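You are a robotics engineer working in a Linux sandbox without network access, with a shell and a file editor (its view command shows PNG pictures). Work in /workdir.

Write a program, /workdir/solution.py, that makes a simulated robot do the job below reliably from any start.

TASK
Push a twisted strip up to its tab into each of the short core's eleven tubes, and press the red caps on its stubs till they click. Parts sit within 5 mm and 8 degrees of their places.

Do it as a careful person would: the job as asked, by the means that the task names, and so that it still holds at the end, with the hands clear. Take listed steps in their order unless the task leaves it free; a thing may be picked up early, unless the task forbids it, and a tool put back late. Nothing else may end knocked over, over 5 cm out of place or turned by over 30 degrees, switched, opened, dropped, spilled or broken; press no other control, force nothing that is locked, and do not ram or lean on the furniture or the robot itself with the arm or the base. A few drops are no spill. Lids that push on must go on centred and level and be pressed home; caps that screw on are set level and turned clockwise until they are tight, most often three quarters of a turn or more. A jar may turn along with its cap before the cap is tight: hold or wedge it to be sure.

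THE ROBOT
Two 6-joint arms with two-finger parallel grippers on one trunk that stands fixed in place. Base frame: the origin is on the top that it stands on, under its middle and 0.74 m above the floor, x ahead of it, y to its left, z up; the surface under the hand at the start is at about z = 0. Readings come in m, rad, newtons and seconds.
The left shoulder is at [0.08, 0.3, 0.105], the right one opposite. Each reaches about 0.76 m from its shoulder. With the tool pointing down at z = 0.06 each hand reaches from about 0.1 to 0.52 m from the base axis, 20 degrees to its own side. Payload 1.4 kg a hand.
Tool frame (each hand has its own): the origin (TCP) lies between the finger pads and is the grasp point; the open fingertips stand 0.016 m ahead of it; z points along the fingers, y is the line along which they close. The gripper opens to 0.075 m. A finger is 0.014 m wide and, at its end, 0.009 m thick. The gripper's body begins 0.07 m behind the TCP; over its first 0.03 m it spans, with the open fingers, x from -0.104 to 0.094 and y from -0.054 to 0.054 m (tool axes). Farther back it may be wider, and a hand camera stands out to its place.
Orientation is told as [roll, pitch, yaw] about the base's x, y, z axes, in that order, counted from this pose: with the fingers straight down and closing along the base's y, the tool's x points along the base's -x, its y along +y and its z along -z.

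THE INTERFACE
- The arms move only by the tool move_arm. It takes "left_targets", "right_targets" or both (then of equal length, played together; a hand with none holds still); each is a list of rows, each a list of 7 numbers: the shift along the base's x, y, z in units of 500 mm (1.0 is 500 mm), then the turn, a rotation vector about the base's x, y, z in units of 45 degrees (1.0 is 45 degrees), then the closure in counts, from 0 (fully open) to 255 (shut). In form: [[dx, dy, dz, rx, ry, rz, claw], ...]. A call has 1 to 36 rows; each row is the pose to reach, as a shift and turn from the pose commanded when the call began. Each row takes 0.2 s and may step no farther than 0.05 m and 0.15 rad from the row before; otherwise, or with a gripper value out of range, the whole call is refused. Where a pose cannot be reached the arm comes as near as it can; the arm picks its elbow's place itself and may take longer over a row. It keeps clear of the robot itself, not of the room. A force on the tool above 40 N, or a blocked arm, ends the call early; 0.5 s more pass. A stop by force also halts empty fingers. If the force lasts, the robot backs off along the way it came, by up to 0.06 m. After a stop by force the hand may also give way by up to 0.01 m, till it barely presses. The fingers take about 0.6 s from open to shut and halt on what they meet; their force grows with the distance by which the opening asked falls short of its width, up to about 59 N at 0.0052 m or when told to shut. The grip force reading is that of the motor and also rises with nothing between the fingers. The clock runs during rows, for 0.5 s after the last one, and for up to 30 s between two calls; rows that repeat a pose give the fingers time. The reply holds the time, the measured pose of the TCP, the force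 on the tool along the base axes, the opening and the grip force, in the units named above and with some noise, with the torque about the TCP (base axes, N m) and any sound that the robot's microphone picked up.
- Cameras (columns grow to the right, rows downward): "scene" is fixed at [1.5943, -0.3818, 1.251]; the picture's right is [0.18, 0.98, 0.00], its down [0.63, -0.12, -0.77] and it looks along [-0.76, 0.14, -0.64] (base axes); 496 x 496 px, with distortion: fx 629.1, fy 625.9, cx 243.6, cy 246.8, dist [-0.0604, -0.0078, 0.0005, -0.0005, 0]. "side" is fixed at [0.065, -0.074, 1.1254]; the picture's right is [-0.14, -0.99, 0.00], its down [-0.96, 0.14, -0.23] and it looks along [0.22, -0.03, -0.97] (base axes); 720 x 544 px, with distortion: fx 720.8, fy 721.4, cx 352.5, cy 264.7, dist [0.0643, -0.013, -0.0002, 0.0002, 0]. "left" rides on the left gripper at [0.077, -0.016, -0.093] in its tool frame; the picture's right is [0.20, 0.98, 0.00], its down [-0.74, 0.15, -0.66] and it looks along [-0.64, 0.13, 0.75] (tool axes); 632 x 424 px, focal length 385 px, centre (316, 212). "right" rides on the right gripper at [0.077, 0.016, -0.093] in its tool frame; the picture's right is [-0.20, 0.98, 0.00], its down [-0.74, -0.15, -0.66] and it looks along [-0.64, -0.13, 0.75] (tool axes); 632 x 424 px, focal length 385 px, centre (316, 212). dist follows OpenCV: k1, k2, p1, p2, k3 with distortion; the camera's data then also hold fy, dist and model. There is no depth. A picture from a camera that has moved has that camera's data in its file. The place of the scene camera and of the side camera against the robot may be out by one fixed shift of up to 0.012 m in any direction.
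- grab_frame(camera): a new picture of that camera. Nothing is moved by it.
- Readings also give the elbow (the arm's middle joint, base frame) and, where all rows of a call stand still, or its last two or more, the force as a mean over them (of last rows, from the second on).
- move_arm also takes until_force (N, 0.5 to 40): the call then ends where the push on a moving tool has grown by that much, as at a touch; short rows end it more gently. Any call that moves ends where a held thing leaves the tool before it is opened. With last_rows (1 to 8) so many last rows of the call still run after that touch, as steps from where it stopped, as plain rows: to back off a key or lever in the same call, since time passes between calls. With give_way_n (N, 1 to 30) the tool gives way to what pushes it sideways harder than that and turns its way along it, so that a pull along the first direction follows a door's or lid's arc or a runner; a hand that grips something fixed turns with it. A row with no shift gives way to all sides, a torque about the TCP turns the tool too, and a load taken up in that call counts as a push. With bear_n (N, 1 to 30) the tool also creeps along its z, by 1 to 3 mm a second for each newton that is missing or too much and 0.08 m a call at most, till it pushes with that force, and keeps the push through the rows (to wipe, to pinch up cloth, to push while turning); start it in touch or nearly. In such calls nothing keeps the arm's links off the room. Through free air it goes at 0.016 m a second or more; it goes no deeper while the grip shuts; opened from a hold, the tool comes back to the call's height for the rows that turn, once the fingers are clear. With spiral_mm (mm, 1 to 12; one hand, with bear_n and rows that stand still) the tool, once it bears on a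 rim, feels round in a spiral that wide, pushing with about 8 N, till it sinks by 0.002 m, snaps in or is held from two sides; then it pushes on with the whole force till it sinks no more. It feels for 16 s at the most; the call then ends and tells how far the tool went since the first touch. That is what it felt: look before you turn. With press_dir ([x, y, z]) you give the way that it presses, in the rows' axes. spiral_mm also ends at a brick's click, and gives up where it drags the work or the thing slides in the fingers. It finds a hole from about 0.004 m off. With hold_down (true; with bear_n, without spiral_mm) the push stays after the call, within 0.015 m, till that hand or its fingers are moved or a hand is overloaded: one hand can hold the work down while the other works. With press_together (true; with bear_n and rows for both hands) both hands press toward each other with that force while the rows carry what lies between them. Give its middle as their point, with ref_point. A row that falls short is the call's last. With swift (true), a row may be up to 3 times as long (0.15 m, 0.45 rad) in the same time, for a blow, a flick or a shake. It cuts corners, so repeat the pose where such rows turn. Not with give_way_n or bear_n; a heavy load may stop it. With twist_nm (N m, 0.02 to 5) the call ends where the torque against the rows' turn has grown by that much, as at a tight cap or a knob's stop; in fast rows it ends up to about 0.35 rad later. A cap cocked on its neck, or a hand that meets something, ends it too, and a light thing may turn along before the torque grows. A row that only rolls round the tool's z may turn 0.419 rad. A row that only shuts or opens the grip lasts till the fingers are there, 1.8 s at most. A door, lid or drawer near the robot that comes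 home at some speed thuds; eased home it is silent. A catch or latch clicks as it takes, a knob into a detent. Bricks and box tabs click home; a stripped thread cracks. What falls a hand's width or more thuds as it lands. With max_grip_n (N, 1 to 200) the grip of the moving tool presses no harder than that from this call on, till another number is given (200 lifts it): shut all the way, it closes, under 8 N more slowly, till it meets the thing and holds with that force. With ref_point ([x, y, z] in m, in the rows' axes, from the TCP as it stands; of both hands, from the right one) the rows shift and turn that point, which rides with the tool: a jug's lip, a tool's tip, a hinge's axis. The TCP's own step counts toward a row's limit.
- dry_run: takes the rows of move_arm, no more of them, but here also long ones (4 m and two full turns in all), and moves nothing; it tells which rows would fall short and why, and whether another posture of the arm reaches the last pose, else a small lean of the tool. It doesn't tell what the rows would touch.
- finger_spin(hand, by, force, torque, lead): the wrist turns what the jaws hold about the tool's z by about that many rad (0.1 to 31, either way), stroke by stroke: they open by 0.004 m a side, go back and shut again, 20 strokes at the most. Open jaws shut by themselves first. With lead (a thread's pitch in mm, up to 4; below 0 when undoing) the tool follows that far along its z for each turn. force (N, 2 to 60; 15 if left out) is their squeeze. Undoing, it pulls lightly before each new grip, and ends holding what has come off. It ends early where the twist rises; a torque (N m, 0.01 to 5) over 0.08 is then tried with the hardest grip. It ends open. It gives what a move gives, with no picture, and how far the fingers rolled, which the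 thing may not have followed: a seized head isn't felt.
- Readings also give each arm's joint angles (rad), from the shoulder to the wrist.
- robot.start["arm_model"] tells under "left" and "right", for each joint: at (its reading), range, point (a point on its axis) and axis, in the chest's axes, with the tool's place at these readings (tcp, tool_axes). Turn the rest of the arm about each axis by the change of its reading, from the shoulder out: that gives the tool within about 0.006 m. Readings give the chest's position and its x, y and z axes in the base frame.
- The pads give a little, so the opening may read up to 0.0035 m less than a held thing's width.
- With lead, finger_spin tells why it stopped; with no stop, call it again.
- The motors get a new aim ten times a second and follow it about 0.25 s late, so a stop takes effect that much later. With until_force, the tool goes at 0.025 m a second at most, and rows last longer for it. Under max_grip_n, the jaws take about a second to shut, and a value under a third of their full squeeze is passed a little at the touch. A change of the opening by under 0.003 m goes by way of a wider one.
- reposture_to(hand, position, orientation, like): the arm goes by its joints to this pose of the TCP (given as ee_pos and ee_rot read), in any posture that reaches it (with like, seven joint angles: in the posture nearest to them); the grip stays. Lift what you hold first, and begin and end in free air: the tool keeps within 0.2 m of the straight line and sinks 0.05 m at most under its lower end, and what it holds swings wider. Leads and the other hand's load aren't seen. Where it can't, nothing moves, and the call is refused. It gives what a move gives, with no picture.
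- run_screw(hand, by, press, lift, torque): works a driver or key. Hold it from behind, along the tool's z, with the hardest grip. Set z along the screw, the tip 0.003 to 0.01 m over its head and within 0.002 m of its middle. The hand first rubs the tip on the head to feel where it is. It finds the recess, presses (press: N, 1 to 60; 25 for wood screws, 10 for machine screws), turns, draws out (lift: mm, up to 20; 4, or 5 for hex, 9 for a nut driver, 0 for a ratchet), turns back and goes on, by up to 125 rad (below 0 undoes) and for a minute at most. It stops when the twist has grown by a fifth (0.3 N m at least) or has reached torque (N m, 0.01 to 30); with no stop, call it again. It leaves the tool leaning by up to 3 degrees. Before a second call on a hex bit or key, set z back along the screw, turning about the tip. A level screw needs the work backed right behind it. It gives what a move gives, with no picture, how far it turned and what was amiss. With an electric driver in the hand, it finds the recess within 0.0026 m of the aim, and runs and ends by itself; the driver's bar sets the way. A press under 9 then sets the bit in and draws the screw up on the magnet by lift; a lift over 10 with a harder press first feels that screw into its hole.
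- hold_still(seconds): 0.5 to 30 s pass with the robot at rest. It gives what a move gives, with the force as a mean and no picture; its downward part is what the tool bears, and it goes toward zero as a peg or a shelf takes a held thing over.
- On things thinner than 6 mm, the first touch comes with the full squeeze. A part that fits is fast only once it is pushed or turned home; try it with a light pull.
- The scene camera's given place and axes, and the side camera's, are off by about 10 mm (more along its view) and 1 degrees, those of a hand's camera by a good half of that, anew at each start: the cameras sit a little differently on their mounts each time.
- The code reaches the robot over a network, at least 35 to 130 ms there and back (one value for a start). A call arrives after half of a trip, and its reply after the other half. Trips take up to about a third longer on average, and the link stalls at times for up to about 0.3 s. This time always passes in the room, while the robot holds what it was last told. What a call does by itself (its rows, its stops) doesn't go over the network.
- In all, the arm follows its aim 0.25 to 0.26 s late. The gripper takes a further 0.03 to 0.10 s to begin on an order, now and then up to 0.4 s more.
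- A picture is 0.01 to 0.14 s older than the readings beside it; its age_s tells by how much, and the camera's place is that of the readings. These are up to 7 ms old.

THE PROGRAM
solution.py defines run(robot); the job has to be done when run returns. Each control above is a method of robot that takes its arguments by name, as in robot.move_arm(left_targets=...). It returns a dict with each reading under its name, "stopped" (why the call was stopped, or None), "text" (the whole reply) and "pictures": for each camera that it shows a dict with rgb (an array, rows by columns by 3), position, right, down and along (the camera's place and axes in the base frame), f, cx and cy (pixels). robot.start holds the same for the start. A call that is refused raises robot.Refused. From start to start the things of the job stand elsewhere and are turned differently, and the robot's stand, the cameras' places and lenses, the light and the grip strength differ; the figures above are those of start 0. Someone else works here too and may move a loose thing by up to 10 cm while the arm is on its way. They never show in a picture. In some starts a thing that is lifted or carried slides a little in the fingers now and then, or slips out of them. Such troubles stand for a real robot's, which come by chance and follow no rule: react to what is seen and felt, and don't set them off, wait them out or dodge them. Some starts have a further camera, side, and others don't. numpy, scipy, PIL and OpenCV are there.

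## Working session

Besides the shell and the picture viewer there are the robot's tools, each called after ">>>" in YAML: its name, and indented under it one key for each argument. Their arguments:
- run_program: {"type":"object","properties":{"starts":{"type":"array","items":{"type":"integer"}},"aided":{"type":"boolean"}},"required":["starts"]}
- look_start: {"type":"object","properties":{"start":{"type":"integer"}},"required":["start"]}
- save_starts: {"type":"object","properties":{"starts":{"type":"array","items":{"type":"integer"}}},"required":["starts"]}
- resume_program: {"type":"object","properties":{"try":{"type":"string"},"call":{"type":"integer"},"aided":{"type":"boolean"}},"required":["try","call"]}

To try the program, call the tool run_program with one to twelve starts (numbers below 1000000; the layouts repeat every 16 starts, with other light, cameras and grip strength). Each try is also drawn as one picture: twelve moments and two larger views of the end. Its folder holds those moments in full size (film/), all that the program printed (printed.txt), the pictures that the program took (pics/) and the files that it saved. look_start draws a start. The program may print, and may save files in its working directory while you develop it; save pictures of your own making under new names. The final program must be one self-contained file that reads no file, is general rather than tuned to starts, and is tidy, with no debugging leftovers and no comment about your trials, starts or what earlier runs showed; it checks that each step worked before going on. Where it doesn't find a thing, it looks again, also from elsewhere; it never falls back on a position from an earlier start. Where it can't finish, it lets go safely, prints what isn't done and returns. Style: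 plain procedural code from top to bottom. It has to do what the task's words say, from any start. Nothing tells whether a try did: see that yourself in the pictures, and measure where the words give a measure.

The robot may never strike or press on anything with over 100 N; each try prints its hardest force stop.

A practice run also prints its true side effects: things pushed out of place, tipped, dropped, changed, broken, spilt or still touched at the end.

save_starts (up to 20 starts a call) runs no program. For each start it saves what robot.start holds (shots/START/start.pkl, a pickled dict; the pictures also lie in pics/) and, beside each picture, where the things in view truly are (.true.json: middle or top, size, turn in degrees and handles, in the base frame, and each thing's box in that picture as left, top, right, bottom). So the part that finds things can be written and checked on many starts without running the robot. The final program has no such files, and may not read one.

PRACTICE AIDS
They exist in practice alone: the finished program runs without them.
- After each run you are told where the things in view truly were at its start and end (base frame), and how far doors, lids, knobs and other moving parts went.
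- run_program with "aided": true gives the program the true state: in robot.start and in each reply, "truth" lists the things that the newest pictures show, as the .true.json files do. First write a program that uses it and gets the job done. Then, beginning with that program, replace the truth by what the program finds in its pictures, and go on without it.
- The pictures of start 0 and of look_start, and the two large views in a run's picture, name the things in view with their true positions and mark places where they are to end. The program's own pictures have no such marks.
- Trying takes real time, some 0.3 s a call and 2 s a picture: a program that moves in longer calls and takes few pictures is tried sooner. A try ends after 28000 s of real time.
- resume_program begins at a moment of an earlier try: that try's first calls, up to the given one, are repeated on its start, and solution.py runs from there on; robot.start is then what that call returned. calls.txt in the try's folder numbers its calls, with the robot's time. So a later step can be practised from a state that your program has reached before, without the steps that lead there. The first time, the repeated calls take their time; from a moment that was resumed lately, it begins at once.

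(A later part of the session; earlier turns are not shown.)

```bash
cd /workdir/dev; cat p5_move.py p6_find.py; cat harness.py
```

```text
# ---------------------------------------------------------------- clearance

LINK_BALLS = 13


@functools.lru_cache(256)
def hand_balls(h, opening):
    """Balls (x, y, z, radius with margin) in the tool frame that fill the fingers and the hand."""
    balls = []
    for t in (0, 0.08, 0.17, 0.28, 0.4, 0.55, 0.75, 1):
        back, thick, z = -0.006 - 0.091 * t, 0.003 + 0.026 * t, FINGER_TIP - (FINGER_TIP + 0.058) * t
        for x in np.linspace(back, 0.008, 3 + int(5 * t)):
            balls += [(x, side * (opening / 2 + y), z, 0.008 * t) for side in (1, -1) for y in (0, thick)]
    balls += [(x, y, -0.083, 0.022) for x in np.linspace(-0.088, 0, 5) for y in np.linspace(-0.04, 0.04, 4)]
    balls += [(-0.044, 0, -0.12, 0.04), (0.01, 0, -0.12, 0.028), (0.05, 0, -0.12, 0.028),
              (0.09, -0.018 * SIDE[h], -0.115, 0.034)]
    return np.array(balls)


def arm_balls(h, q, opening):
    """The same in the room, with what the hand holds and, last, the links from the upper arm on."""
    T, (shoulder, elbow, wrist, centre) = arm_chain(h, q)
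    hand = hand_balls(h, opening)
    held = W["held"][h]
    if held is not None:
        hand = np.vstack([hand, np.c_[apply(held["grip"], held["shape"]), np.zeros(len(held["shape"]))]])
    outward = -rot(EZ * q[0]) @ rot(EY * q[1:4].sum()) @ EX
    links = [(*p, 0.045) for p in np.r_[np.linspace(shoulder, elbow, 6)[2:], np.linspace(elbow, wrist, 6)]]
    links += [(*centre, 0.06), (*(centre + 0.055 * outward), 0.05), (*(wrist + 0.03 * outward), 0.06)]
    return np.vstack([np.c_[apply(T, hand[:, :3]), hand[:, 3]], links])


def fixed_distance(X):
    """From the core, the racks, the leaflet, the wall and the robot's column."""
    Y = apply(inv(core_pose()), X) + EZ * TUBE_Z
    d = np.maximum(FIXTURES[..., 0].T[..., None] - Y.T[:, None], Y.T[:, None] - FIXTURES[..., 1].T[..., None])
    fixtures = np.sqrt(np.sum(np.maximum(d, 0) ** 2, 0)) + np.minimum(d.max(0), 0)
    leaflet = np.maximum.reduce([(0.165 - Y[:, 0]) * 0.82 + Y[:, 2] * 0.57, abs(Y[:, 1]) - 0.25, Y[:, 2] - 0.28])
    column = np.hypot(X[:, 0], X[:, 1]) - 0.08
    feet = np.maximum(np.hypot(X[:, 0] - 0.05, abs(X[:, 1]) - 0.3) - 0.071, X[:, 2] - 0.135)
    return np.minimum.reduce([fixtures.min(0), leaflet, WALL - Y[:, 1], column, feet])


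def tab_distance(X):
    """From the tabs that stand out of the tubes."""
    Y = apply(inv(core_pose()), X)
    across = np.min(abs(Y[:, 1:2] - MOUTHS[W["filled"], 1]), 1, initial=1)
    d = np.c_[abs(Y[:, 0]) - (SHOULDER - TAB_END), across - 0.003, abs(Y[:, 2] + 0.0015) - HALF_TAB]
    return np.linalg.norm(np.maximum(d, 0), axis=1) + np.minimum(d.max(1), 0)


def obstacles(h, ignore=()):
    """What arm h must keep clear of beside the fixtures: loose parts and the other arm."""
    points = [np.array([[9.0, 9.0, 9.0]])]
    for parts, shape in ((W["strips"], STRIP_SHAPE), (W["caps"], CAP_SHAPE)):
        points += [apply(part["T"], shape) for part in parts if not any(part is p for p in ignore)]
    return cKDTree(np.vstack(points)), big(arm_balls(OTHER[h], joints(OTHER[h]), opening_of(OTHER[h])))


def big(balls):
    """The large balls and a fourth of the small ones."""
    return balls[(balls[:, 3] > 0.004) | (np.arange(len(balls)) % 4 == 0)]


def clearances(h, q, opening, around):
    """The arm's least distances from the table, fixtures, tabs and itself, from parts and from the other arm."""
    balls, (parts, other) = arm_balls(h, q, opening), around
    X, r = balls[:, :3], balls[:, 3]
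    arms = cdist(X, other[:, :3]) - r[:, None] - other[:, 3]
    fixed = np.minimum.reduce([fixed_distance(X), tab_distance(X), X[:, 2]])
    upper_arm = np.linspace(*arm_chain(h, q)[1][:2], 12)
    hand = len(hand_balls(h, opening))
    own = [np.min(cdist(X[:hand], upper_arm[4:]).min(1) - r[:hand]) - 0.044, camera_room(h, q) + 0.004,
           np.min(cdist(X[hand:-LINK_BALLS], upper_arm), initial=1) - 0.055]
    return np.array([min(np.min(fixed - r), *own), np.min(parts.query(X)[0] - r), arms.min()])


def camera_room(h, q):
    """How much nearer the hand's camera may come to its own shoulder and upper arm."""
    T, (shoulder, elbow, *_) = arm_chain(h, q)
    d = np.linalg.norm(np.linspace(shoulder, elbow, 27) - apply(T, (0.068, -0.02 * SIDE[h], -0.106)), axis=1)
    return min(d[0] - 0.08, d.min() - 0.067)


def in_range(q, margin=0.03):
    return q is not None and np.all(q > Q_LOW + margin) and np.all(q < Q_HIGH - margin) and q[2] > 0.55


# ---------------------------------------------------------------- moving

def call(control, **arguments):
    W["reply"] = getattr(W["robot"], control)(**arguments)
    return W["reply"]


def joints(h):
    return ik(h, read_pose(h)) + offsets(h)


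def tool_pose(h):
    return fk(h, joints(h))


def opening_of(h):
    return W["reply"][h + "_opening"]


def play(h, path, opening=None, contact=False, **options):
    """Run the arm through joint angles. Returns why it ended early, or None.

    Rows count from the measured pose, so that repeating a goal corrects the arm's lag;
    after a move in contact they count from the pose that was commanded.
    """
    if any(q is None for q in path) or len(path) > 36:
        return "out of reach"
    start = read_pose(h) if W["aim"][h] is None else W["aim"][h]
    aims, rows = [fk(h, q - offsets(h)) for q in path], []
    for A, width in zip(aims, np.broadcast_to(opening, len(aims))):
        if width is not None:
            W["claw"][h] = float(np.clip(255 * (1 - width / FULL_OPENING), 0, 255))
        rows.append([*(2 * (A - start)[:3, 3]), *(rotvec(A[:3, :3] @ start[:3, :3].T) / (45 * DEG)), W["claw"][h]])
    try:
        reply = call("move_arm", **{h + "_targets": rows}, **options)
    except W["robot"].Refused as refusal:
        dbg("REFUSED", refusal)  #DBG
        return str(refusal)
    trouble = reply["stopped"] or ("out of reach" if "out of reach" in reply["text"] else None)
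    W["aim"][h] = aims[-1] if contact and not trouble else None
    return trouble


def commanded(h):
    return joints(h) if W["aim"][h] is None else ik(h, W["aim"][h]) + offsets(h)


def line(h, A, B, step):
    """Joint angles along the straight way between two tool poses."""
    d = gap(A, B)
    n = int(max(np.linalg.norm(d[:3]) / step, np.linalg.norm(d[3:]) / (4 * step))) + 1
    return [ik(h, nudge(A, d * k / n)) for k in range(1, n + 1)]


def move(h, T, step=0.025, rest=0, **options):
    """Move the tool straight to a pose."""
    path = line(h, fk(h, commanded(h)), T, step)
    return play(h, path + path[-1:] * rest, **options)


def settle(h, T, within=0.0008):
    """Take out the arm's lag; a turn counts by what it does a strip's length away."""
    for _ in range(3):
        d = gap(tool_pose(h), T)
        if max(np.linalg.norm(d[:3]), 0.1 * np.linalg.norm(d[3:])) < within:
            break
        move(h, T)


def set_down(h, T, up, press, short=0.008):
    """Come down to a pose along `up`. If something is met a little short of it, stay there without pressing."""
    above = shifted(T, 0.015 * up)
    if move(h, above, 0.015):
        return False
    settle(h, above, 0.0012)
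    move(h, shifted(T, -press * up), 0.004, contact=True, until_force=28)
    miss = (tool_pose(h) - T)[:3, 3]
    high, aside = miss @ up, miss - (miss @ up) * up
    dbg("down", high * 1000, aside * 1000, W["reply"][h + "_wrist_force"])  #DBG
    if high > short or np.linalg.norm(aside) > 0.75 * short:
        return False
    return not move(h, shifted(T, (high + 0.0005) * up - aside), contact=True)


def set_jaws(h, opening, **options):
    return play(h, [commanded(h)] * 2, opening, **options)


def sweep(h, a, b):
    """Joint angles from a to b, in steps that fit a row."""
    n = int(max(abs(b - a).max() / 0.11, 1))
    while True:
        path = np.linspace(a, b, n + 1)
        poses = [fk(h, q) for q in path]
        steps = np.array([gap(A, B) for A, B in zip(poses, poses[1:])])
        if np.linalg.norm(steps[:, :3], axis=1).max() < 0.042 and np.linalg.norm(steps[:, 3:], axis=1).max() < 0.135:
            return list(path[1:])
        n += 1 + n // 6


def route(h, goal):
    """A free way to the goal, by one more posture if need be; None if none is found."""
    around, start = obstacles(h), commanded(h)
    ends = np.minimum(*(clearances(h, q, opening_of(h), around) for q in (start, goal)))
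    margins = np.minimum(ends - 0.002, (0.02, 0.02, 0.025))
    vias = [(start + goal) / 2, REST]
    vias += list((start + goal) / 2 + (0, -0.2, -0.1, 0, 0, 0)
                 + W["random"].normal(size=(150, 6)) * (0.3, 0.25, 0.3, 0.3, 0.3, 0.3))
    for via in sorted(vias, key=lambda q: np.linalg.norm(q - start) + np.linalg.norm(q - goal)):
        if in_range(via) and np.all(clearances(h, via, opening_of(h), around) > margins):
            path = sweep(h, start, via) + sweep(h, via, goal)
            if all(np.all(clearances(h, q, opening_of(h), around) > margins) for q in path):
                return path
    return None


def travel(h, goal, opening=None, make_way=True):
    """Go to a posture through free air; the other arm makes way if it must. True on arrival."""
    if not in_range(goal, 0):
        return False
    if make_way and clearances(h, goal, FULL_OPENING, obstacles(h))[2] < 0.02:
        park(OTHER[h])
    path = route(h, goal)
    if path is None and make_way and park(OTHER[h]):
        path = route(h, goal)
    if path is None:
        return False
    path.append(goal)
    return not any(play(h, path[k:k + 36], opening) for k in range(0, len(path), 36))


def make_room(h, way):
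    """Park the other arm if it is near any of these tool poses."""
    around = obstacles(h)
    if any(q is not None and clearances(h, q, FULL_OPENING, around)[2] < 0.015 for q in (ik(h, T) for T in way)):
        park(OTHER[h])


def park(h):
    return abs(joints(h) - REST).max() > 0.05 and travel(h, REST, make_way=False)


# ---------------------------------------------------------------- looking

def look(h):
    """Take a picture with this hand's camera; what either arm hides is masked."""
    picture = W["robot"].grab_frame(camera=h)["pictures"][h]
    view = make_view(h, picture, opening_of(h))
    hidden = np.zeros(view["grey"].shape, np.uint8)
    for part in hand_parts(opening_of(OTHER[h])):
        cover(view, hidden, apply(tool_pose(OTHER[h]), part))
    for *p, r in arm_balls(OTHER[h], joints(OTHER[h]), 0):
        depth = apply(inv(view["T"]), p)[2]
        if r > 0.025 and depth > r:
            centre = np.round(project(view, p)).astype(int).tolist()
            cv2.circle(hidden, centre, int(0.9 * r * view["f"] / depth), 1, -1)
    view["free"] *= 1 - cv2.dilate(hidden, np.ones((5, 5)))
    return view


def blank_view(h):
    """A view in the tool's frame with the fingers' mask, to judge what a pose would show."""
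    view = {"T": mount(h), "f": 385.0, "centre": np.array([316.0, 212.0])}
    hidden = np.ones((424, 632), np.uint8)
    hidden[1:-1, 1:-1] = 0
    for part in hand_parts(FULL_OPENING):
        cover(view, hidden, part)
    view["free"] = 1 - cv2.dilate(hidden, np.ones((31, 31))).astype(np.float32)
    return view


def shown(view, T, X, blockers):
    """Which points the camera would see with the tool at T, past some balls."""
    Y = apply(inv(T), X)
    seen = (sample(view["free"], project(view, Y)) > 0.99) & (apply(inv(view["T"]), Y)[:, 2] > 0.05)
    eye = apply(T, view["T"][:3, 3])
    rays, centres = X - eye, blockers[:, :3] - eye
    t = np.clip(rays @ centres.T / np.sum(rays ** 2, 1)[:, None], 0, 1)
    return seen & np.all(np.linalg.norm(t[..., None] * rays[:, None] - centres, axis=2) > blockers[:, 3] + 0.003, 1)


def viewpoints(h, X, weights, eyes, penalties=0.0, way=None):
    """Free postures that show points X from one of the given eyes, the best first.

    The other arm is reckoned with only if its way is given, as tool poses; else it can make room.
    """
    view, (parts, other), rng, now = blank_view(h), obstacles(h), W["random"], joints(h)
    middle = np.average(X, 0, weights)
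    options = []
    for eye, penalty in zip(eyes, np.broadcast_to(penalties, len(eyes))):
        ahead = unit(middle - eye)
        right = unit(np.cross(ahead, (0.01, 0.002, 1)))
        aimed = np.c_[right, np.cross(ahead, right), ahead]
        for turn in np.arange(12) * 30 * DEG + rng.uniform(0, 30 * DEG):
            off_centre = rot((rng.uniform(-0.4, 0), rng.uniform(-0.2, 0.2), 0))
            T = pose(aimed @ rot(EZ * turn) @ off_centre, eye) @ inv(view["T"])
            q = ik(h, T) if T[2, 3] > 0.04 else None
            if in_range(q, 0.06):
                share = np.average(shown(view, T, X, other if way else other[:0]), 0, weights)
                options.append((penalty - share + 0.015 * np.linalg.norm(q - now), q))
    other = np.vstack([other] + [big(arm_balls(OTHER[h], ik(OTHER[h], T), 0.02)) for T in way or ()])
    for _, q in sorted(options, key=lambda o: o[0]):
        if np.all(clearances(h, q, FULL_OPENING, (parts, other)) > (0.02, 0.02, 0.025 if way else -9)):
            yield q


def eyes_round(point, distances, bearings, elevations, count=60):
    """Random places round a point, within ranges of distance, bearing and elevation (degrees)."""
    d, b, e = (W["random"].uniform(*sorted(span), count) for span in (distances, bearings, elevations))
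    return point + d[:, None] * np.c_[np.cos(e * DEG) * np.cos(b * DEG), np.cos(e * DEG) * np.sin(b * DEG),
                                      np.sin(e * DEG)]


def go_to_see(h, X, eyes, weights=None, penalties=0.0, way=None):
    """Bring an empty hand to the best viewpoint that it can get to. True on arrival."""
    options = itertools.islice(viewpoints(h, X, weights, eyes, penalties, way), 4)
    return any(travel(h, q, FULL_OPENING, make_way=not way) for q in options)


# ---------------------------------------------------------------- finding things

def core_marks():
    x0, x1, y0, y1, z = LABEL
    return np.vstack([MOUTHS, [(x, y, z) for x in (x0, x1) for y in (y0, y1)]])


def eyes_on_core(h, middle, distances):
    return eyes_round(middle, distances, (105 * SIDE[h], 190 * SIDE[h]), (30, 65))


def grazing(eyes, point):
    """A penalty for eyes that would see the core's face nearly edge-on."""
    return 2 * np.maximum(0.42 + unit(eyes - point)[:, 0], 0)


def find_core(h, places):
    """Look at one likely place after another, following up each row of mouths, till the core is seen."""
    places = list(places)
    for _ in range(12):
        middle = places.pop(0)
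        places.append(middle)
        eyes = eyes_on_core(h, middle, (0.27, 0.38))
        if go_to_see(h, middle + 1.25 * MOUTHS, eyes, penalties=grazing(eyes, middle)):
            view = look(h)
            if sight_core(view):
                return True
            row = row_of_mouths(view)[1]
            dbg("row", len(row))  #DBG
            if len(row) >= 4:
                places.insert(0, row.mean(0))
    return False


def calibrate(h):
    """Sight the core from the postures about which the calibration knows least."""
    def doubt(q):
        return np.linalg.slogdet(core_spread({"hand": h, "q": q - offsets(h), "T": fk(h, q) @ mount(h)}))[1]

    sightings = 0
    for _ in range(9):
        eyes = eyes_on_core(h, core_pose()[:3, 3], (0.16, 0.33))
        penalties = grazing(eyes, core_pose()[:3, 3]) / 2
        options = list(itertools.islice(viewpoints(h, apply(core_pose(), core_marks()), None, eyes, penalties), 25))
        if options and travel(h, max(options, key=doubt), FULL_OPENING):
            view = look(h)
            sightings += sight_core(view)
        if sightings == 5:
            break
    return sightings >= 3


def mat_points():
    """A grid over the mat, where parts may lie."""
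    grid = apply(core_pose(), [(x, y, 0.01 - TUBE_Z) for x in np.arange(-0.29, 0.18, 0.03)
                               for y in np.arange(-0.57, 0.58, 0.03)])
    return np.array([p for p in grid if on_mat(p) and p[0] > 0.08 and fixed_distance(p[None] + 0.03 * EZ)[0] > 0.005])


def look_round(h):
    view = look(h)
    map_strips(view)
    map_caps(view)
    return view


def scan(h, X, weights=None, distances=(0.27, 0.36), lowest=55):
    """Look down on some points and bring the map up to date."""
    eyes = eyes_round(np.average(X, 0, weights), distances, (0, 360), (lowest, 90))
    penalties = [np.average(hidden_from(eye, X), 0, weights) for eye in eyes]
    return look_round(h) if go_to_see(h, X, eyes, weights, penalties) else None


def survey(X):
    """Scan points patch by patch, from left to right."""
    unseen = np.ones(len(X))
    for _ in range(14):
        if np.sum(unseen > 0.3) <= 0.02 * len(X):
            break
        edge = np.percentile(X[unseen > 0.3, 1], 96)
        patch = (unseen > 0.3) & (X[:, 1] > edge - 0.2)
        h = "left" if X[patch, 1].mean() > 0 else "right"
        view = scan(h, X[patch], unseen[patch])
        unseen[patch] *= 0.7
        if view is not None:
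            framed = sample(cv2.erode(view["free"], np.ones((25, 25))), project(view, X)) > 0.99
            unseen[framed & ~hidden_from(view["T"][:3, 3], X)] = 0


def search_near(p, radius=0.17):
    X = mat_points()
    survey(X[np.linalg.norm((X - p)[:, :2], axis=1) < radius])


# ================================================================ dev harness
import pickle, time, os, traceback
np.set_printoptions(precision=3, suppress=True, linewidth=200)
SC = np.r_[[1000] * 3, [57.3] * 3]
LOGFILE = open("dbg.txt", "w")
say = print


def print(*a, flush=True):
    say(*a, file=LOGFILE, flush=True)


D = {"n": 0, "shots": 0, "t0": time.time(), "truth": None}


def fmt(a):
    if isinstance(a, np.ndarray):
        return str(a.round(3 if abs(a).max() < 1 else 1).tolist()).replace(" ", "")
    if isinstance(a, (float, np.floating)):
        return f"{a:.4g}"
    return str(a)[:160]


def dbg(*a, show=None):
    tag = ""
    D[str(a[0])] = D.get(str(a[0]), 0) + 1
    if show is not None and show[0] is not None:
        view, Ts = show
        im = cv2.resize(np.clip(view["rgb"][:, :, ::-1], 0, 255).astype(np.uint8), None, fx=2, fy=2, interpolation=cv2.INTER_CUBIC)
        for T in Ts:
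            T, measure = T if isinstance(T, tuple) else (T, measure_strip)
            X, n, miss, w = measure(view, T, 1.5)
            for u, m, k in zip((project(view, X, T) + 0.5) * 2 - 0.5, miss, w):
                cv2.circle(im, tuple(np.round(u * 8).astype(int).tolist()), 9, (0, 0, 255) if k < 0.3 or abs(m) > 1 else (0, 255, 255), -1, cv2.LINE_AA, 3)
        tag = f"d{D['n']:04d}_{a[0]}.jpg"
        cv2.imwrite(tag, im, [cv2.IMWRITE_JPEG_QUALITY, 88])
    print(D["n"], *[fmt(x) for x in a], tag, flush=True)


def state():
    return {k: v for k, v in W.items() if k != "robot"}


LIMIT = {"give up": 6, "chose": 42}


def checkpoint(final=False):
    if not final and any(D.get(k, 0) > v for k, v in LIMIT.items()):
        raise SystemExit
    pickle.dump(state(), open(f"state{D['n']:04d}.pkl", "wb"))
    print(D["n"], "checkpoint; sim", W["reply"]["time_s"], "real", round(time.time() - D["t0"]), "cpu", round(time.process_time()), flush=True)


def dbg_map():
    for s in W["strips"]:
        dbg("  strip", s["T"][:3, 3], heading(s["T"]) / DEG, roll_of(s["T"]) / DEG, round(s["support"]), s["whole"])
    for s in W["caps"]:
        dbg("  cap", s["T"][:3, 3], s["whole"])


def dbg_parts():
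    return [s["T"] for s in W["strips"]] + [(c["T"], measure_cap) for c in W["caps"]]


def true_tab(tube):
    y = in_tube(tube, 0)[1, 3]
    t = [x for x in D["truth"] or [] if x["name"][0] == "t" and abs(x["centre"][2] - 0.044) < 0.005 and abs(x["centre"][1] - y) < 0.013]
    return [(x["centre"][0], x["centre"][2], x["tilt"]) for x in t]


def true_caps():
    return [(x["centre"], x["tilt"]) for x in D["truth"] or [] if x["name"][0] == "r"]


class Spy:
    def __init__(self, robot):
        self.r, self.start, self.Refused = robot, robot.start, robot.Refused

    def __getattr__(self, name):
        def f(**k):
            D["n"] += 1
            out = getattr(self.r, name)(**k)
            if name == "grab_frame":
                p = dict(out["pictures"][k["camera"]])
                D["truth"] = out.get("truth")
                p["rgb"] = cv2.imencode(".png", p["rgb"])[1]
                keep = {a: b for a, b in state().items() if a not in ("random",)}
                keep["reply"] = {a: b for a, b in keep["reply"].items() if a != "pictures"}
                pickle.dump(dict(c=k["camera"], p=p, W=keep, truth=out.get("truth")), open(f"pic{D['n']:04d}.pkl", "wb"))
            else:
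                extra = [l for l in out["text"].split("\n") if not l.startswith(("left", "right", "chest", "time_s", "truth", "stops so far")) or "reach" in l]
                if extra:
                    print(D["n"], "  >>", " | ".join(extra)[:260], flush=True)
            return out
        return f


main = run


def run(robot):
    try:
        if RESUME:
            saved = pickle.load(open(RESUME.split("@")[0], "rb"))
            W.update(saved.get("W", saved), robot=Spy(robot), reply=robot.start)
            W.setdefault("random", np.random.default_rng(1))
            W.setdefault("clicked", [False, False])
            D["n"] = int(RESUME.split("@")[1] if "@" in RESUME else RESUME[-8:-4])
            exec(ENTRY)
        else:
            main(Spy(robot))
    except SystemExit:
        print("exit")
    except Exception:
        print(traceback.format_exc()[-900:])
        say("CRASH")
    checkpoint(True)
```

```bash
cd /workdir/dev; cat p7_strips.py
```

```text
# ---------------------------------------------------------------- taking parts up and laying them down

def holds(h):
    """Whether the shut fingers read otherwise than they do when empty."""
    opening, force = W["empty"][h]
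    return opening_of(h) > opening + 0.0003 or W["reply"][h + "_grip_force"] > force + 4


def forget(parts, part):
    parts[:] = [p for p in parts if p is not part]


def close_up(h, part, shape, facing):
    """Look at a part from just above, if possible with the hand turned as it will take it."""
    X, view, around = apply(part["T"], shape), blank_view(h), obstacles(h)
    turn = heading(facing @ pose(DOWN))
    part.update(whole=False, support=0)
    for yaw, pitch, ahead, height in itertools.product((0, -20, 20), (0, 12), (0.05, 0.035), (0.075, 0.06, 0.09)):
        R = rot(EZ * (turn + yaw * DEG)) @ DOWN @ rot(-EY * pitch * DEG)
        T = pose(R, part["T"][:3, 3] - R @ (-ahead, 0, height))
        q = ik(h, T)
        if (in_range(q) and shown(view, T, X, around[1][:0]).all()
                and np.all(clearances(h, q, FULL_OPENING, around)[:2] > 0.012) and travel(h, q, FULL_OPENING)):
            view = look_round(h)
            dbg("close", part["whole"], part.get("support"), part["T"][:3, 3], heading(part["T"]) / DEG, roll_of(part["T"]) / DEG, show=(view, dbg_parts()))  #DBG
            break
    if not part["whole"]:
        view = scan(h, X, distances=(0.18, 0.26), lowest=40 if by_the_mouths(X) else 55)
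        dbg("scan", part["whole"], part.get("support"), part["T"][:3, 3], heading(part["T"]) / DEG, roll_of(part["T"]) / DEG, show=(view, dbg_parts()))  #DBG


def is_clear(h, tool, up, opening, around, margins):
    """Whether the hand can come down to a grasp, shut and rise again."""
    qs = [ik(h, shifted(tool, d)) for d in (0 * up, 0.015 * up, 0.04 * up, 0.04 * up + 0.04 * EZ)]
    checks = zip(qs + qs[:1], [opening] * 4 + [opening / 3])
    return (all(in_range(q, 0.06) for q in qs)
            and all(np.all(clearances(h, q, o, around)[:2] > margins) for q, o in checks))


def pick(h, grasp, lift):
    """Take a part as planned, `lift` higher than the map has it, and raise it. True if it was taken."""
    tool, up = shifted(grasp["tool"], lift * EZ), grasp["up"]
    if not travel(h, ik(h, shifted(tool, 0.04 * up)), grasp["opening"]):
        return False
    if set_down(h, tool, up, 0.001):
        dbg("at grasp", gap(tool, tool_pose(h)) * SC)  #DBG
        set_jaws(h, 0)
        dbg("shut", opening_of(h), W["reply"][h + "_grip_force"], holds(h), gap(tool, tool_pose(h)) * SC)  #DBG
        if holds(h):
            grasp["grip"] = grasp["taken"] = grasp["grips"][int(opening_of(h) > 0.012)]
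            W["held"][h] = grasp
            raised = shifted(tool, grasp.get("out", 0.04 * up))
            play(h, line(h, tool, raised, 0.012) + line(h, raised, shifted(raised, 0.04 * EZ), 0.02))
            return True
        set_jaws(h, grasp["opening"])
    move(h, shifted(tool, 0.05 * up), 0.015)
    return False


def let_go(h, wider=0.02):
    """Open by degrees, so that the fingers steady the part as it settles, and rise."""
    W["held"][h], T = None, fk(h, commanded(h))
    steps = np.arange(0.004, wider + 0.001, 0.004)
    rise = 0.5 * abs(T[2, 1]) * steps
    play(h, [ik(h, shifted(T, z * EZ)) for z in rise], opening_of(h) + steps, contact=True)
    for z in (0.06, 0.035):
        if in_range(ik(h, shifted(T, z * EZ)), 0):
            move(h, shifted(T, z * EZ), 0.015)
            break


def lay_down(h, place, parts):
    """Carry what is held to a place on the mat and leave it there. True if it got there."""
    tool, T = place
    if not (travel(h, ik(h, shifted(tool, 0.06 * EZ))) and set_down(h, tool, EZ, 0.003, 0.013) and holds(h)):
        return False
    dbg("laid", T[:3, 3], heading(T) / DEG, roll_of(T) / DEG, opening_of(h))  #DBG
    parts.append({"T": T, "support": 0, "whole": False, "fails": W["held"][h]["fails"]})
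    let_go(h)
    return True


def free_spots(shape, around):
    """Poses on the mat before the core where a part would lie in the clear, the roomiest first."""
    x, y, yaw = W["random"].uniform((0.12, -0.45, -2.2), (core_pose()[0, 3], 0.45, 2.2), (900, 3)).T
    spots = [pose(rot(EZ * a), (u, v, 0.012)) for u, v, a in zip(x, y, yaw)]
    X = np.array([apply(S, shape) for S in spots])
    fixed = np.minimum(fixed_distance(np.vstack(X)), tab_distance(np.vstack(X)))
    room = np.minimum(around[0].query(X)[0], fixed.reshape(len(X), -1))
    cost = 0.25 * abs(yaw) + 0.3 * abs(y) - 20 * np.minimum(room.min(1), 0.04) - 10 * np.minimum(room[:, 0], 0.06)
    return (spots[k] for k in np.argsort(cost) if room[k].min() > 0.02 and X[k, :, 0].min() > 0.09
            and on_mat(spots[k][:3, 3]) and not by_the_mouths(X[k]))


def by_the_mouths(X):
    """Whether any of these points would be hard to get at once the tabs stand out over it."""
    Y = apply(inv(core_pose()), X)
    return bool(np.any((Y[:, 0] > -0.045) & (Y[:, 0] < 0.01) & (abs(Y[:, 1]) < 0.165)))


def resting(h, tool, grasp, around):
    """The tool's pose, at the height that holds its part just over the mat; None if there's no room for it."""
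    if not in_range(ik(h, tool)):
        return None
    lowest = apply(tool, np.vstack([apply(grasp["grip"], grasp["shape"]), hand_balls(h, 0.024)[:, :3]]))[:, 2].min()
    tool = shifted(tool, -lowest * EZ)
    qs = [ik(h, shifted(tool, z * EZ)) for z in (0, 0.012, 0.07)]
    free = all(in_range(q, 0.08) and np.all(clearances(h, q, opening, around)[:2] > (-0.001, 0.004))
               for q, opening in zip(qs, (0.024, 0.045, 0.045)))
    return tool if free else None


# ---------------------------------------------------------------- grasps on strips

TAB_GRIP, READY = -0.063, TIP - SHOULDER + 0.014


def upright(T):
    return unit(EZ - T[:3, 0] * T[2, 0])


def roll_of(T):
    """The tab's lean from upright, about the strip's length."""
    return wrap(np.arctan2(np.cross(upright(T), T[:3, 2]) @ T[:3, 0], upright(T) @ T[:3, 2]), np.pi)


def rolled(T, angle):
    return nudge(T, (0, 0, 0, angle, 0, 0))


def lean(grip):
    """How far a held strip is rolled from having its tab along the fingers."""
    return np.arctan2(-grip[2, 1], -grip[2, 2])


def holding(T, grip):
    """The tool's pose that brings a held strip's axis onto T's, with the fingers along T's z."""
    return T @ inv(rolled(grip, -lean(grip)))


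def hand_over(T, x, depth, tilt=0.0, pitch=0.0, way=1):
    """The tool astride a strip at x, its fingertips `depth` past the axis.

    It tilts about the strip and pitches along it; with way 1 its camera is on the tab's side.
    """
    along = way * T[:3, 0]
    up = rot(T[:3, 0] * tilt) @ upright(T)
    R = np.c_[-along, np.cross(up, along), -up] @ rot(-EY * pitch)
    return pose(R, apply(T, (x, 0, 0)) - depth * up - R @ (0.001, 0, FINGER_TIP))


def grasp_choices(T, direct):
    """Grasps on the tab's faces, on its edges or on a neck: cost, x, tilt, pitch, way, opening, least depth."""
    for tilt, pitch, way in itertools.product(np.arange(-40, 41, 8) * DEG, np.array([15, 25, 5, 35, -3]) * DEG,
                                              (1,) if direct else (1, -1)):
        rest, cost = wrap(roll_of(T) - tilt, np.pi), abs(pitch - 17 * DEG) + abs(tilt)
        across, high = 2 * HALF_TAB * abs(np.sin(rest)), HALF_TAB * np.cos(rest)
        if abs(rest) < 50 * DEG:
            yield cost + 3 * rest ** 2, TAB_GRIP, tilt, pitch, way, across + 0.014, 0.001
        if abs(rest) > 66 * DEG and (pitch > 10 * DEG or not direct):
            yield cost + 1.3 + 100 * high, TAB_GRIP, tilt, pitch, way, across + 0.011, high + 0.002
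        necks = TWIST_START + HALF_TURN * (rest / np.pi % 1 + np.arange(3))
        for x, opening, depth in itertools.product(() if direct else necks, (0.027, 0.02), (0.007, 0.003)):
            if TWIST_START + 0.006 < x < 0.052:
                yield cost + 6.5 + 5 * abs(x) - 55 * opening - 250 * depth, x, tilt, pitch, way, opening, depth


def strip_grasps(h, T, direct, around, margin, variety=0.0):
    """Clear grasps within reach, the best first; the direct ones suit a tube as they are.

    The jaws turn a tab till its faces lie on them, unless they catch it by its edges. On its faces they
    go less deep, and farther back the more upright they are, lest their sloping backs bite on the twist.
    """
    choices = sorted(grasp_choices(T, direct), key=lambda c: c[0] + variety * W["random"].random())
    for _, x, tilt, pitch, way, opening, least in choices:
        up = rot(T[:3, 0] * tilt) @ upright(T)
        flat = x == TAB_GRIP and way == 1 and least < 0.0015
        margins = (-0.001 if x == TAB_GRIP and least > 0.0015 else min(0.001, margin / 2), margin)
        for depth in np.arange(0.005 if flat else 0.007, least - 0.0005, -0.002):
            tool = hand_over(T, x - 0.003 * (flat and pitch < 10 * DEG), depth, tilt, pitch, way)
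            if not in_range(ik(h, tool), 0.06):
                break
            if is_clear(h, tool, up, opening, around, margins):
                grip = inv(tool) @ T
                turned = rolled(grip, -wrap(lean(grip), np.pi)) if x == TAB_GRIP else grip
                yield {"tool": tool, "up": up, "opening": opening, "shape": STRIP_SHAPE,
                       "info": (float(round(x, 3)), round(tilt / DEG), round(pitch / DEG), way, float(round(depth, 3)), float(round(opening, 3)), round(wrap(lean(grip), np.pi) / DEG)),  #DBG
                       "grip": turned if least < 0.0015 else grip, "grips": (turned, grip)}
                break


def in_tube(tube, short):
    """A strip's pose in line with a tube, tab upright, this far short of home."""
    return core_pose() @ pose(p=MOUTHS[tube] - (SHOULDER + short) * EX)


def squaring_pose(h, tube, short, roll=0.0):
    """The tool on a tab's end, leaning back so far that it can push the tab home, or as far as there's room."""
    tools = [hand_over(in_tube(tube, short), TAB_END + 0.004, 0.005, roll, pitch * DEG) for pitch in range(36, 15, -5)]
    return next((T for T in tools if is_roomy(h, T, 0.004)), tools[0])


def checking_pose(tube, yaw):
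    return hand_over(in_tube(tube, 0) @ pose(rot(EZ * yaw), TAB_END * EX), -0.025, -0.045, pitch=12 * DEG)


def seating_way(h, tube):
    return [squaring_pose(h, tube, 0), squaring_pose(h, tube, 0.03), checking_pose(tube, -38 * DEG * SIDE[h])]


def is_roomy(h, tool, margin):
    """Whether the arm takes a pose with some range to spare and with its camera clear of its own shoulder."""
    q = ik(h, tool)
    return in_range(q, 0.1) and min(camera_room(h, q), camera_room(h, q - offsets(h))) > margin


def hand_roll(h, tube, grip):
    """How far the hand must lean aside to fill a tube with this grip; None if it can't do it."""
    if SIDE[h] * in_tube(tube, 0)[1, 3] < -0.09 or not all(is_roomy(h, T, -0.006) for T in seating_way(h, tube)):
        return None
    cramped = abs(wrap(lean(grip), np.pi)) > 45 * DEG and W["filled"][np.clip(tube + int(SIDE[h]), 0, TUBES - 1)]
    rolls = np.array([0] if cramped else [0, 12, 24]) * DEG * SIDE[h]
    for margin, roll in itertools.product((0.006, 0, -0.005), rolls):
        ends = [holding(rolled(in_tube(tube, short), roll), grip) for short in (READY + 0.005, 0.015)]
        if all(is_roomy(h, tool, margin) for tool in ends):
            return roll
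    return None


def can_insert(h, tube):
    """Whether the arm can fill a tube with one of the usual grips."""
    grips = [inv(hand_over(np.eye(4), TAB_GRIP, 0.004, pitch=pitch * DEG)) for pitch in (15, -3)]
    return any(hand_roll(h, tube, grip) is not None for grip in grips)


def direct_grasp(h, T, tube, around, margin, variety=0.0):
    """The best grasp with which an arm can take a strip straight to a tube, or None."""
    grasps = strip_grasps(h, T, True, around, margin, variety)
    return next((grasp for grasp in grasps if hand_roll(h, tube, grasp["grip"]) is not None), None)


def strip_place(h, grasp, tube, around):
    """Where to lay a strip so that it can be taken to a tube, however it settles: the tool's pose and the strip's."""
    takers, places = [arm for arm in HANDS if can_insert(arm, tube)], [(1, None)]
    for S in free_spots(SPINE * 1.15, around):
        able = [arm for arm in takers if in_range(ik(arm, hand_over(S, TAB_GRIP, 0, pitch=15 * DEG)), 0.25)]
        tool = resting(h, holding(S, grasp["grip"]), grasp, around) if able else None
        if tool is None:
            continue
        lies = [rolled(nudge(S, (0, 0, -0.003, 0, 0, yaw)), roll * DEG)
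                for yaw, roll in ((0.2, 50), (-0.2, -50), (0.2, -75), (-0.2, 75))]
        count = max(sum(direct_grasp(arm, L, tube, around, 0.008) is not None for L in lies) for arm in able)
        places.append((count, (tool, shifted(tool @ grasp["grip"], -0.002 * EZ))))
        if count == len(lies) or len(places) > 25:
            break
    return max(places, key=lambda place: place[0])[1]


def strip_plan(h, strip, tube, direct, margin):
    """A grasp that brings the strip to the tube, or else one with a place to lay it down; or None."""
    around, variety = obstacles(h, [strip]), max(strip["fails"] - 1.3, 0)
    if direct:
        return direct_grasp(h, strip["T"], tube, around, margin, variety) if can_insert(h, tube) else None
    for grasp in itertools.islice(strip_grasps(h, strip["T"], False, around, margin, variety), 5):
        place = strip_place(h, grasp, tube, around)
        if place:
            return dict(grasp, place=place)
    return None


def burdened(strip):
    """Whether another strip lies across this one."""
    mine = apply(strip["T"], SPINE)
    for other in W["strips"]:
        d = apply(other["T"], SPINE)[:, None] - mine
        if other is not strip and np.any((np.hypot(d[..., 0], d[..., 1]) < 0.012) & (d[..., 2] > 0.005)):
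            return True
    return False


def in_the_way(strip, tube):
    X = apply(inv(in_tube(tube, 0)) @ strip["T"], STRIP_SHAPE)
    return np.any((X[:, 0] > -0.25) & (X[:, 0] < SHOULDER) & (abs(X[:, 1]) < 0.025) & (X[:, 2] > -0.018))


def soon_shut_in(strip, tube):
    """Whether the strip would be hard to get at with this tube filled."""
    X = apply(strip["T"], SPINE[:9])
    near = abs(apply(inv(in_tube(tube, 0)), X)[:, 1]) < 0.06
    return by_the_mouths(X[near])


def outer_side():
    """The side on which the core ends nearer a shoulder; its tubes are the hardest to fill, so they come first."""
    return 1 if core_pose()[1, 3] > -0.03 else -1


def next_tube():
    return int(np.flatnonzero(~W["filled"])[::outer_side()][0])


def choose_strip(tube):
    """The strip, arm and grasp to go on with. What is in the way comes first, what needs no restaging next."""
    jobs = []
    for strip, h, direct, margin in itertools.product(W["strips"], HANDS, (True, False), (0.003, -0.002)):
        y = strip["T"][1, 3]
        cost = (not direct) + 1.2 * strip["fails"] + 2.5 * burdened(strip) + 1.5 * (margin < 0)
        cost += 0.2 * (not strip["whole"]) + 0.1 * (y * SIDE[h] < 0) - 0.5 * y * outer_side()
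        cost -= 4 * in_the_way(strip, tube) + 3 * soon_shut_in(strip, tube)
        if y * SIDE[h] > -0.25 and strip["fails"] < 8:
            jobs.append((cost, strip, h, direct, margin))
    for _, strip, h, direct, margin in sorted(jobs, key=lambda job: job[0]):
        grasp = strip_plan(h, strip, tube, direct, margin)
        if grasp:
            return strip, h, grasp
    return None
```

```bash
cd /workdir/runs; for d in 042_start113 042_start115 042_start117 042_start118 037_start101 036_start77; do echo $d $(ls $d | wc -l) $(ls $d | head -5); done; df -h /workdir | tail -1
```

```text
042_start113 0
042_start115 0
042_start117 0
042_start118 0
037_start101 4 calls.txt film.png printed.txt solution.py
036_start77 245 calls.txt d0057_close.jpg d0072_close.jpg d0088_close.jpg d0098_grip.jpg
/dev/vda        252G  4.7G   77G   6% /
```

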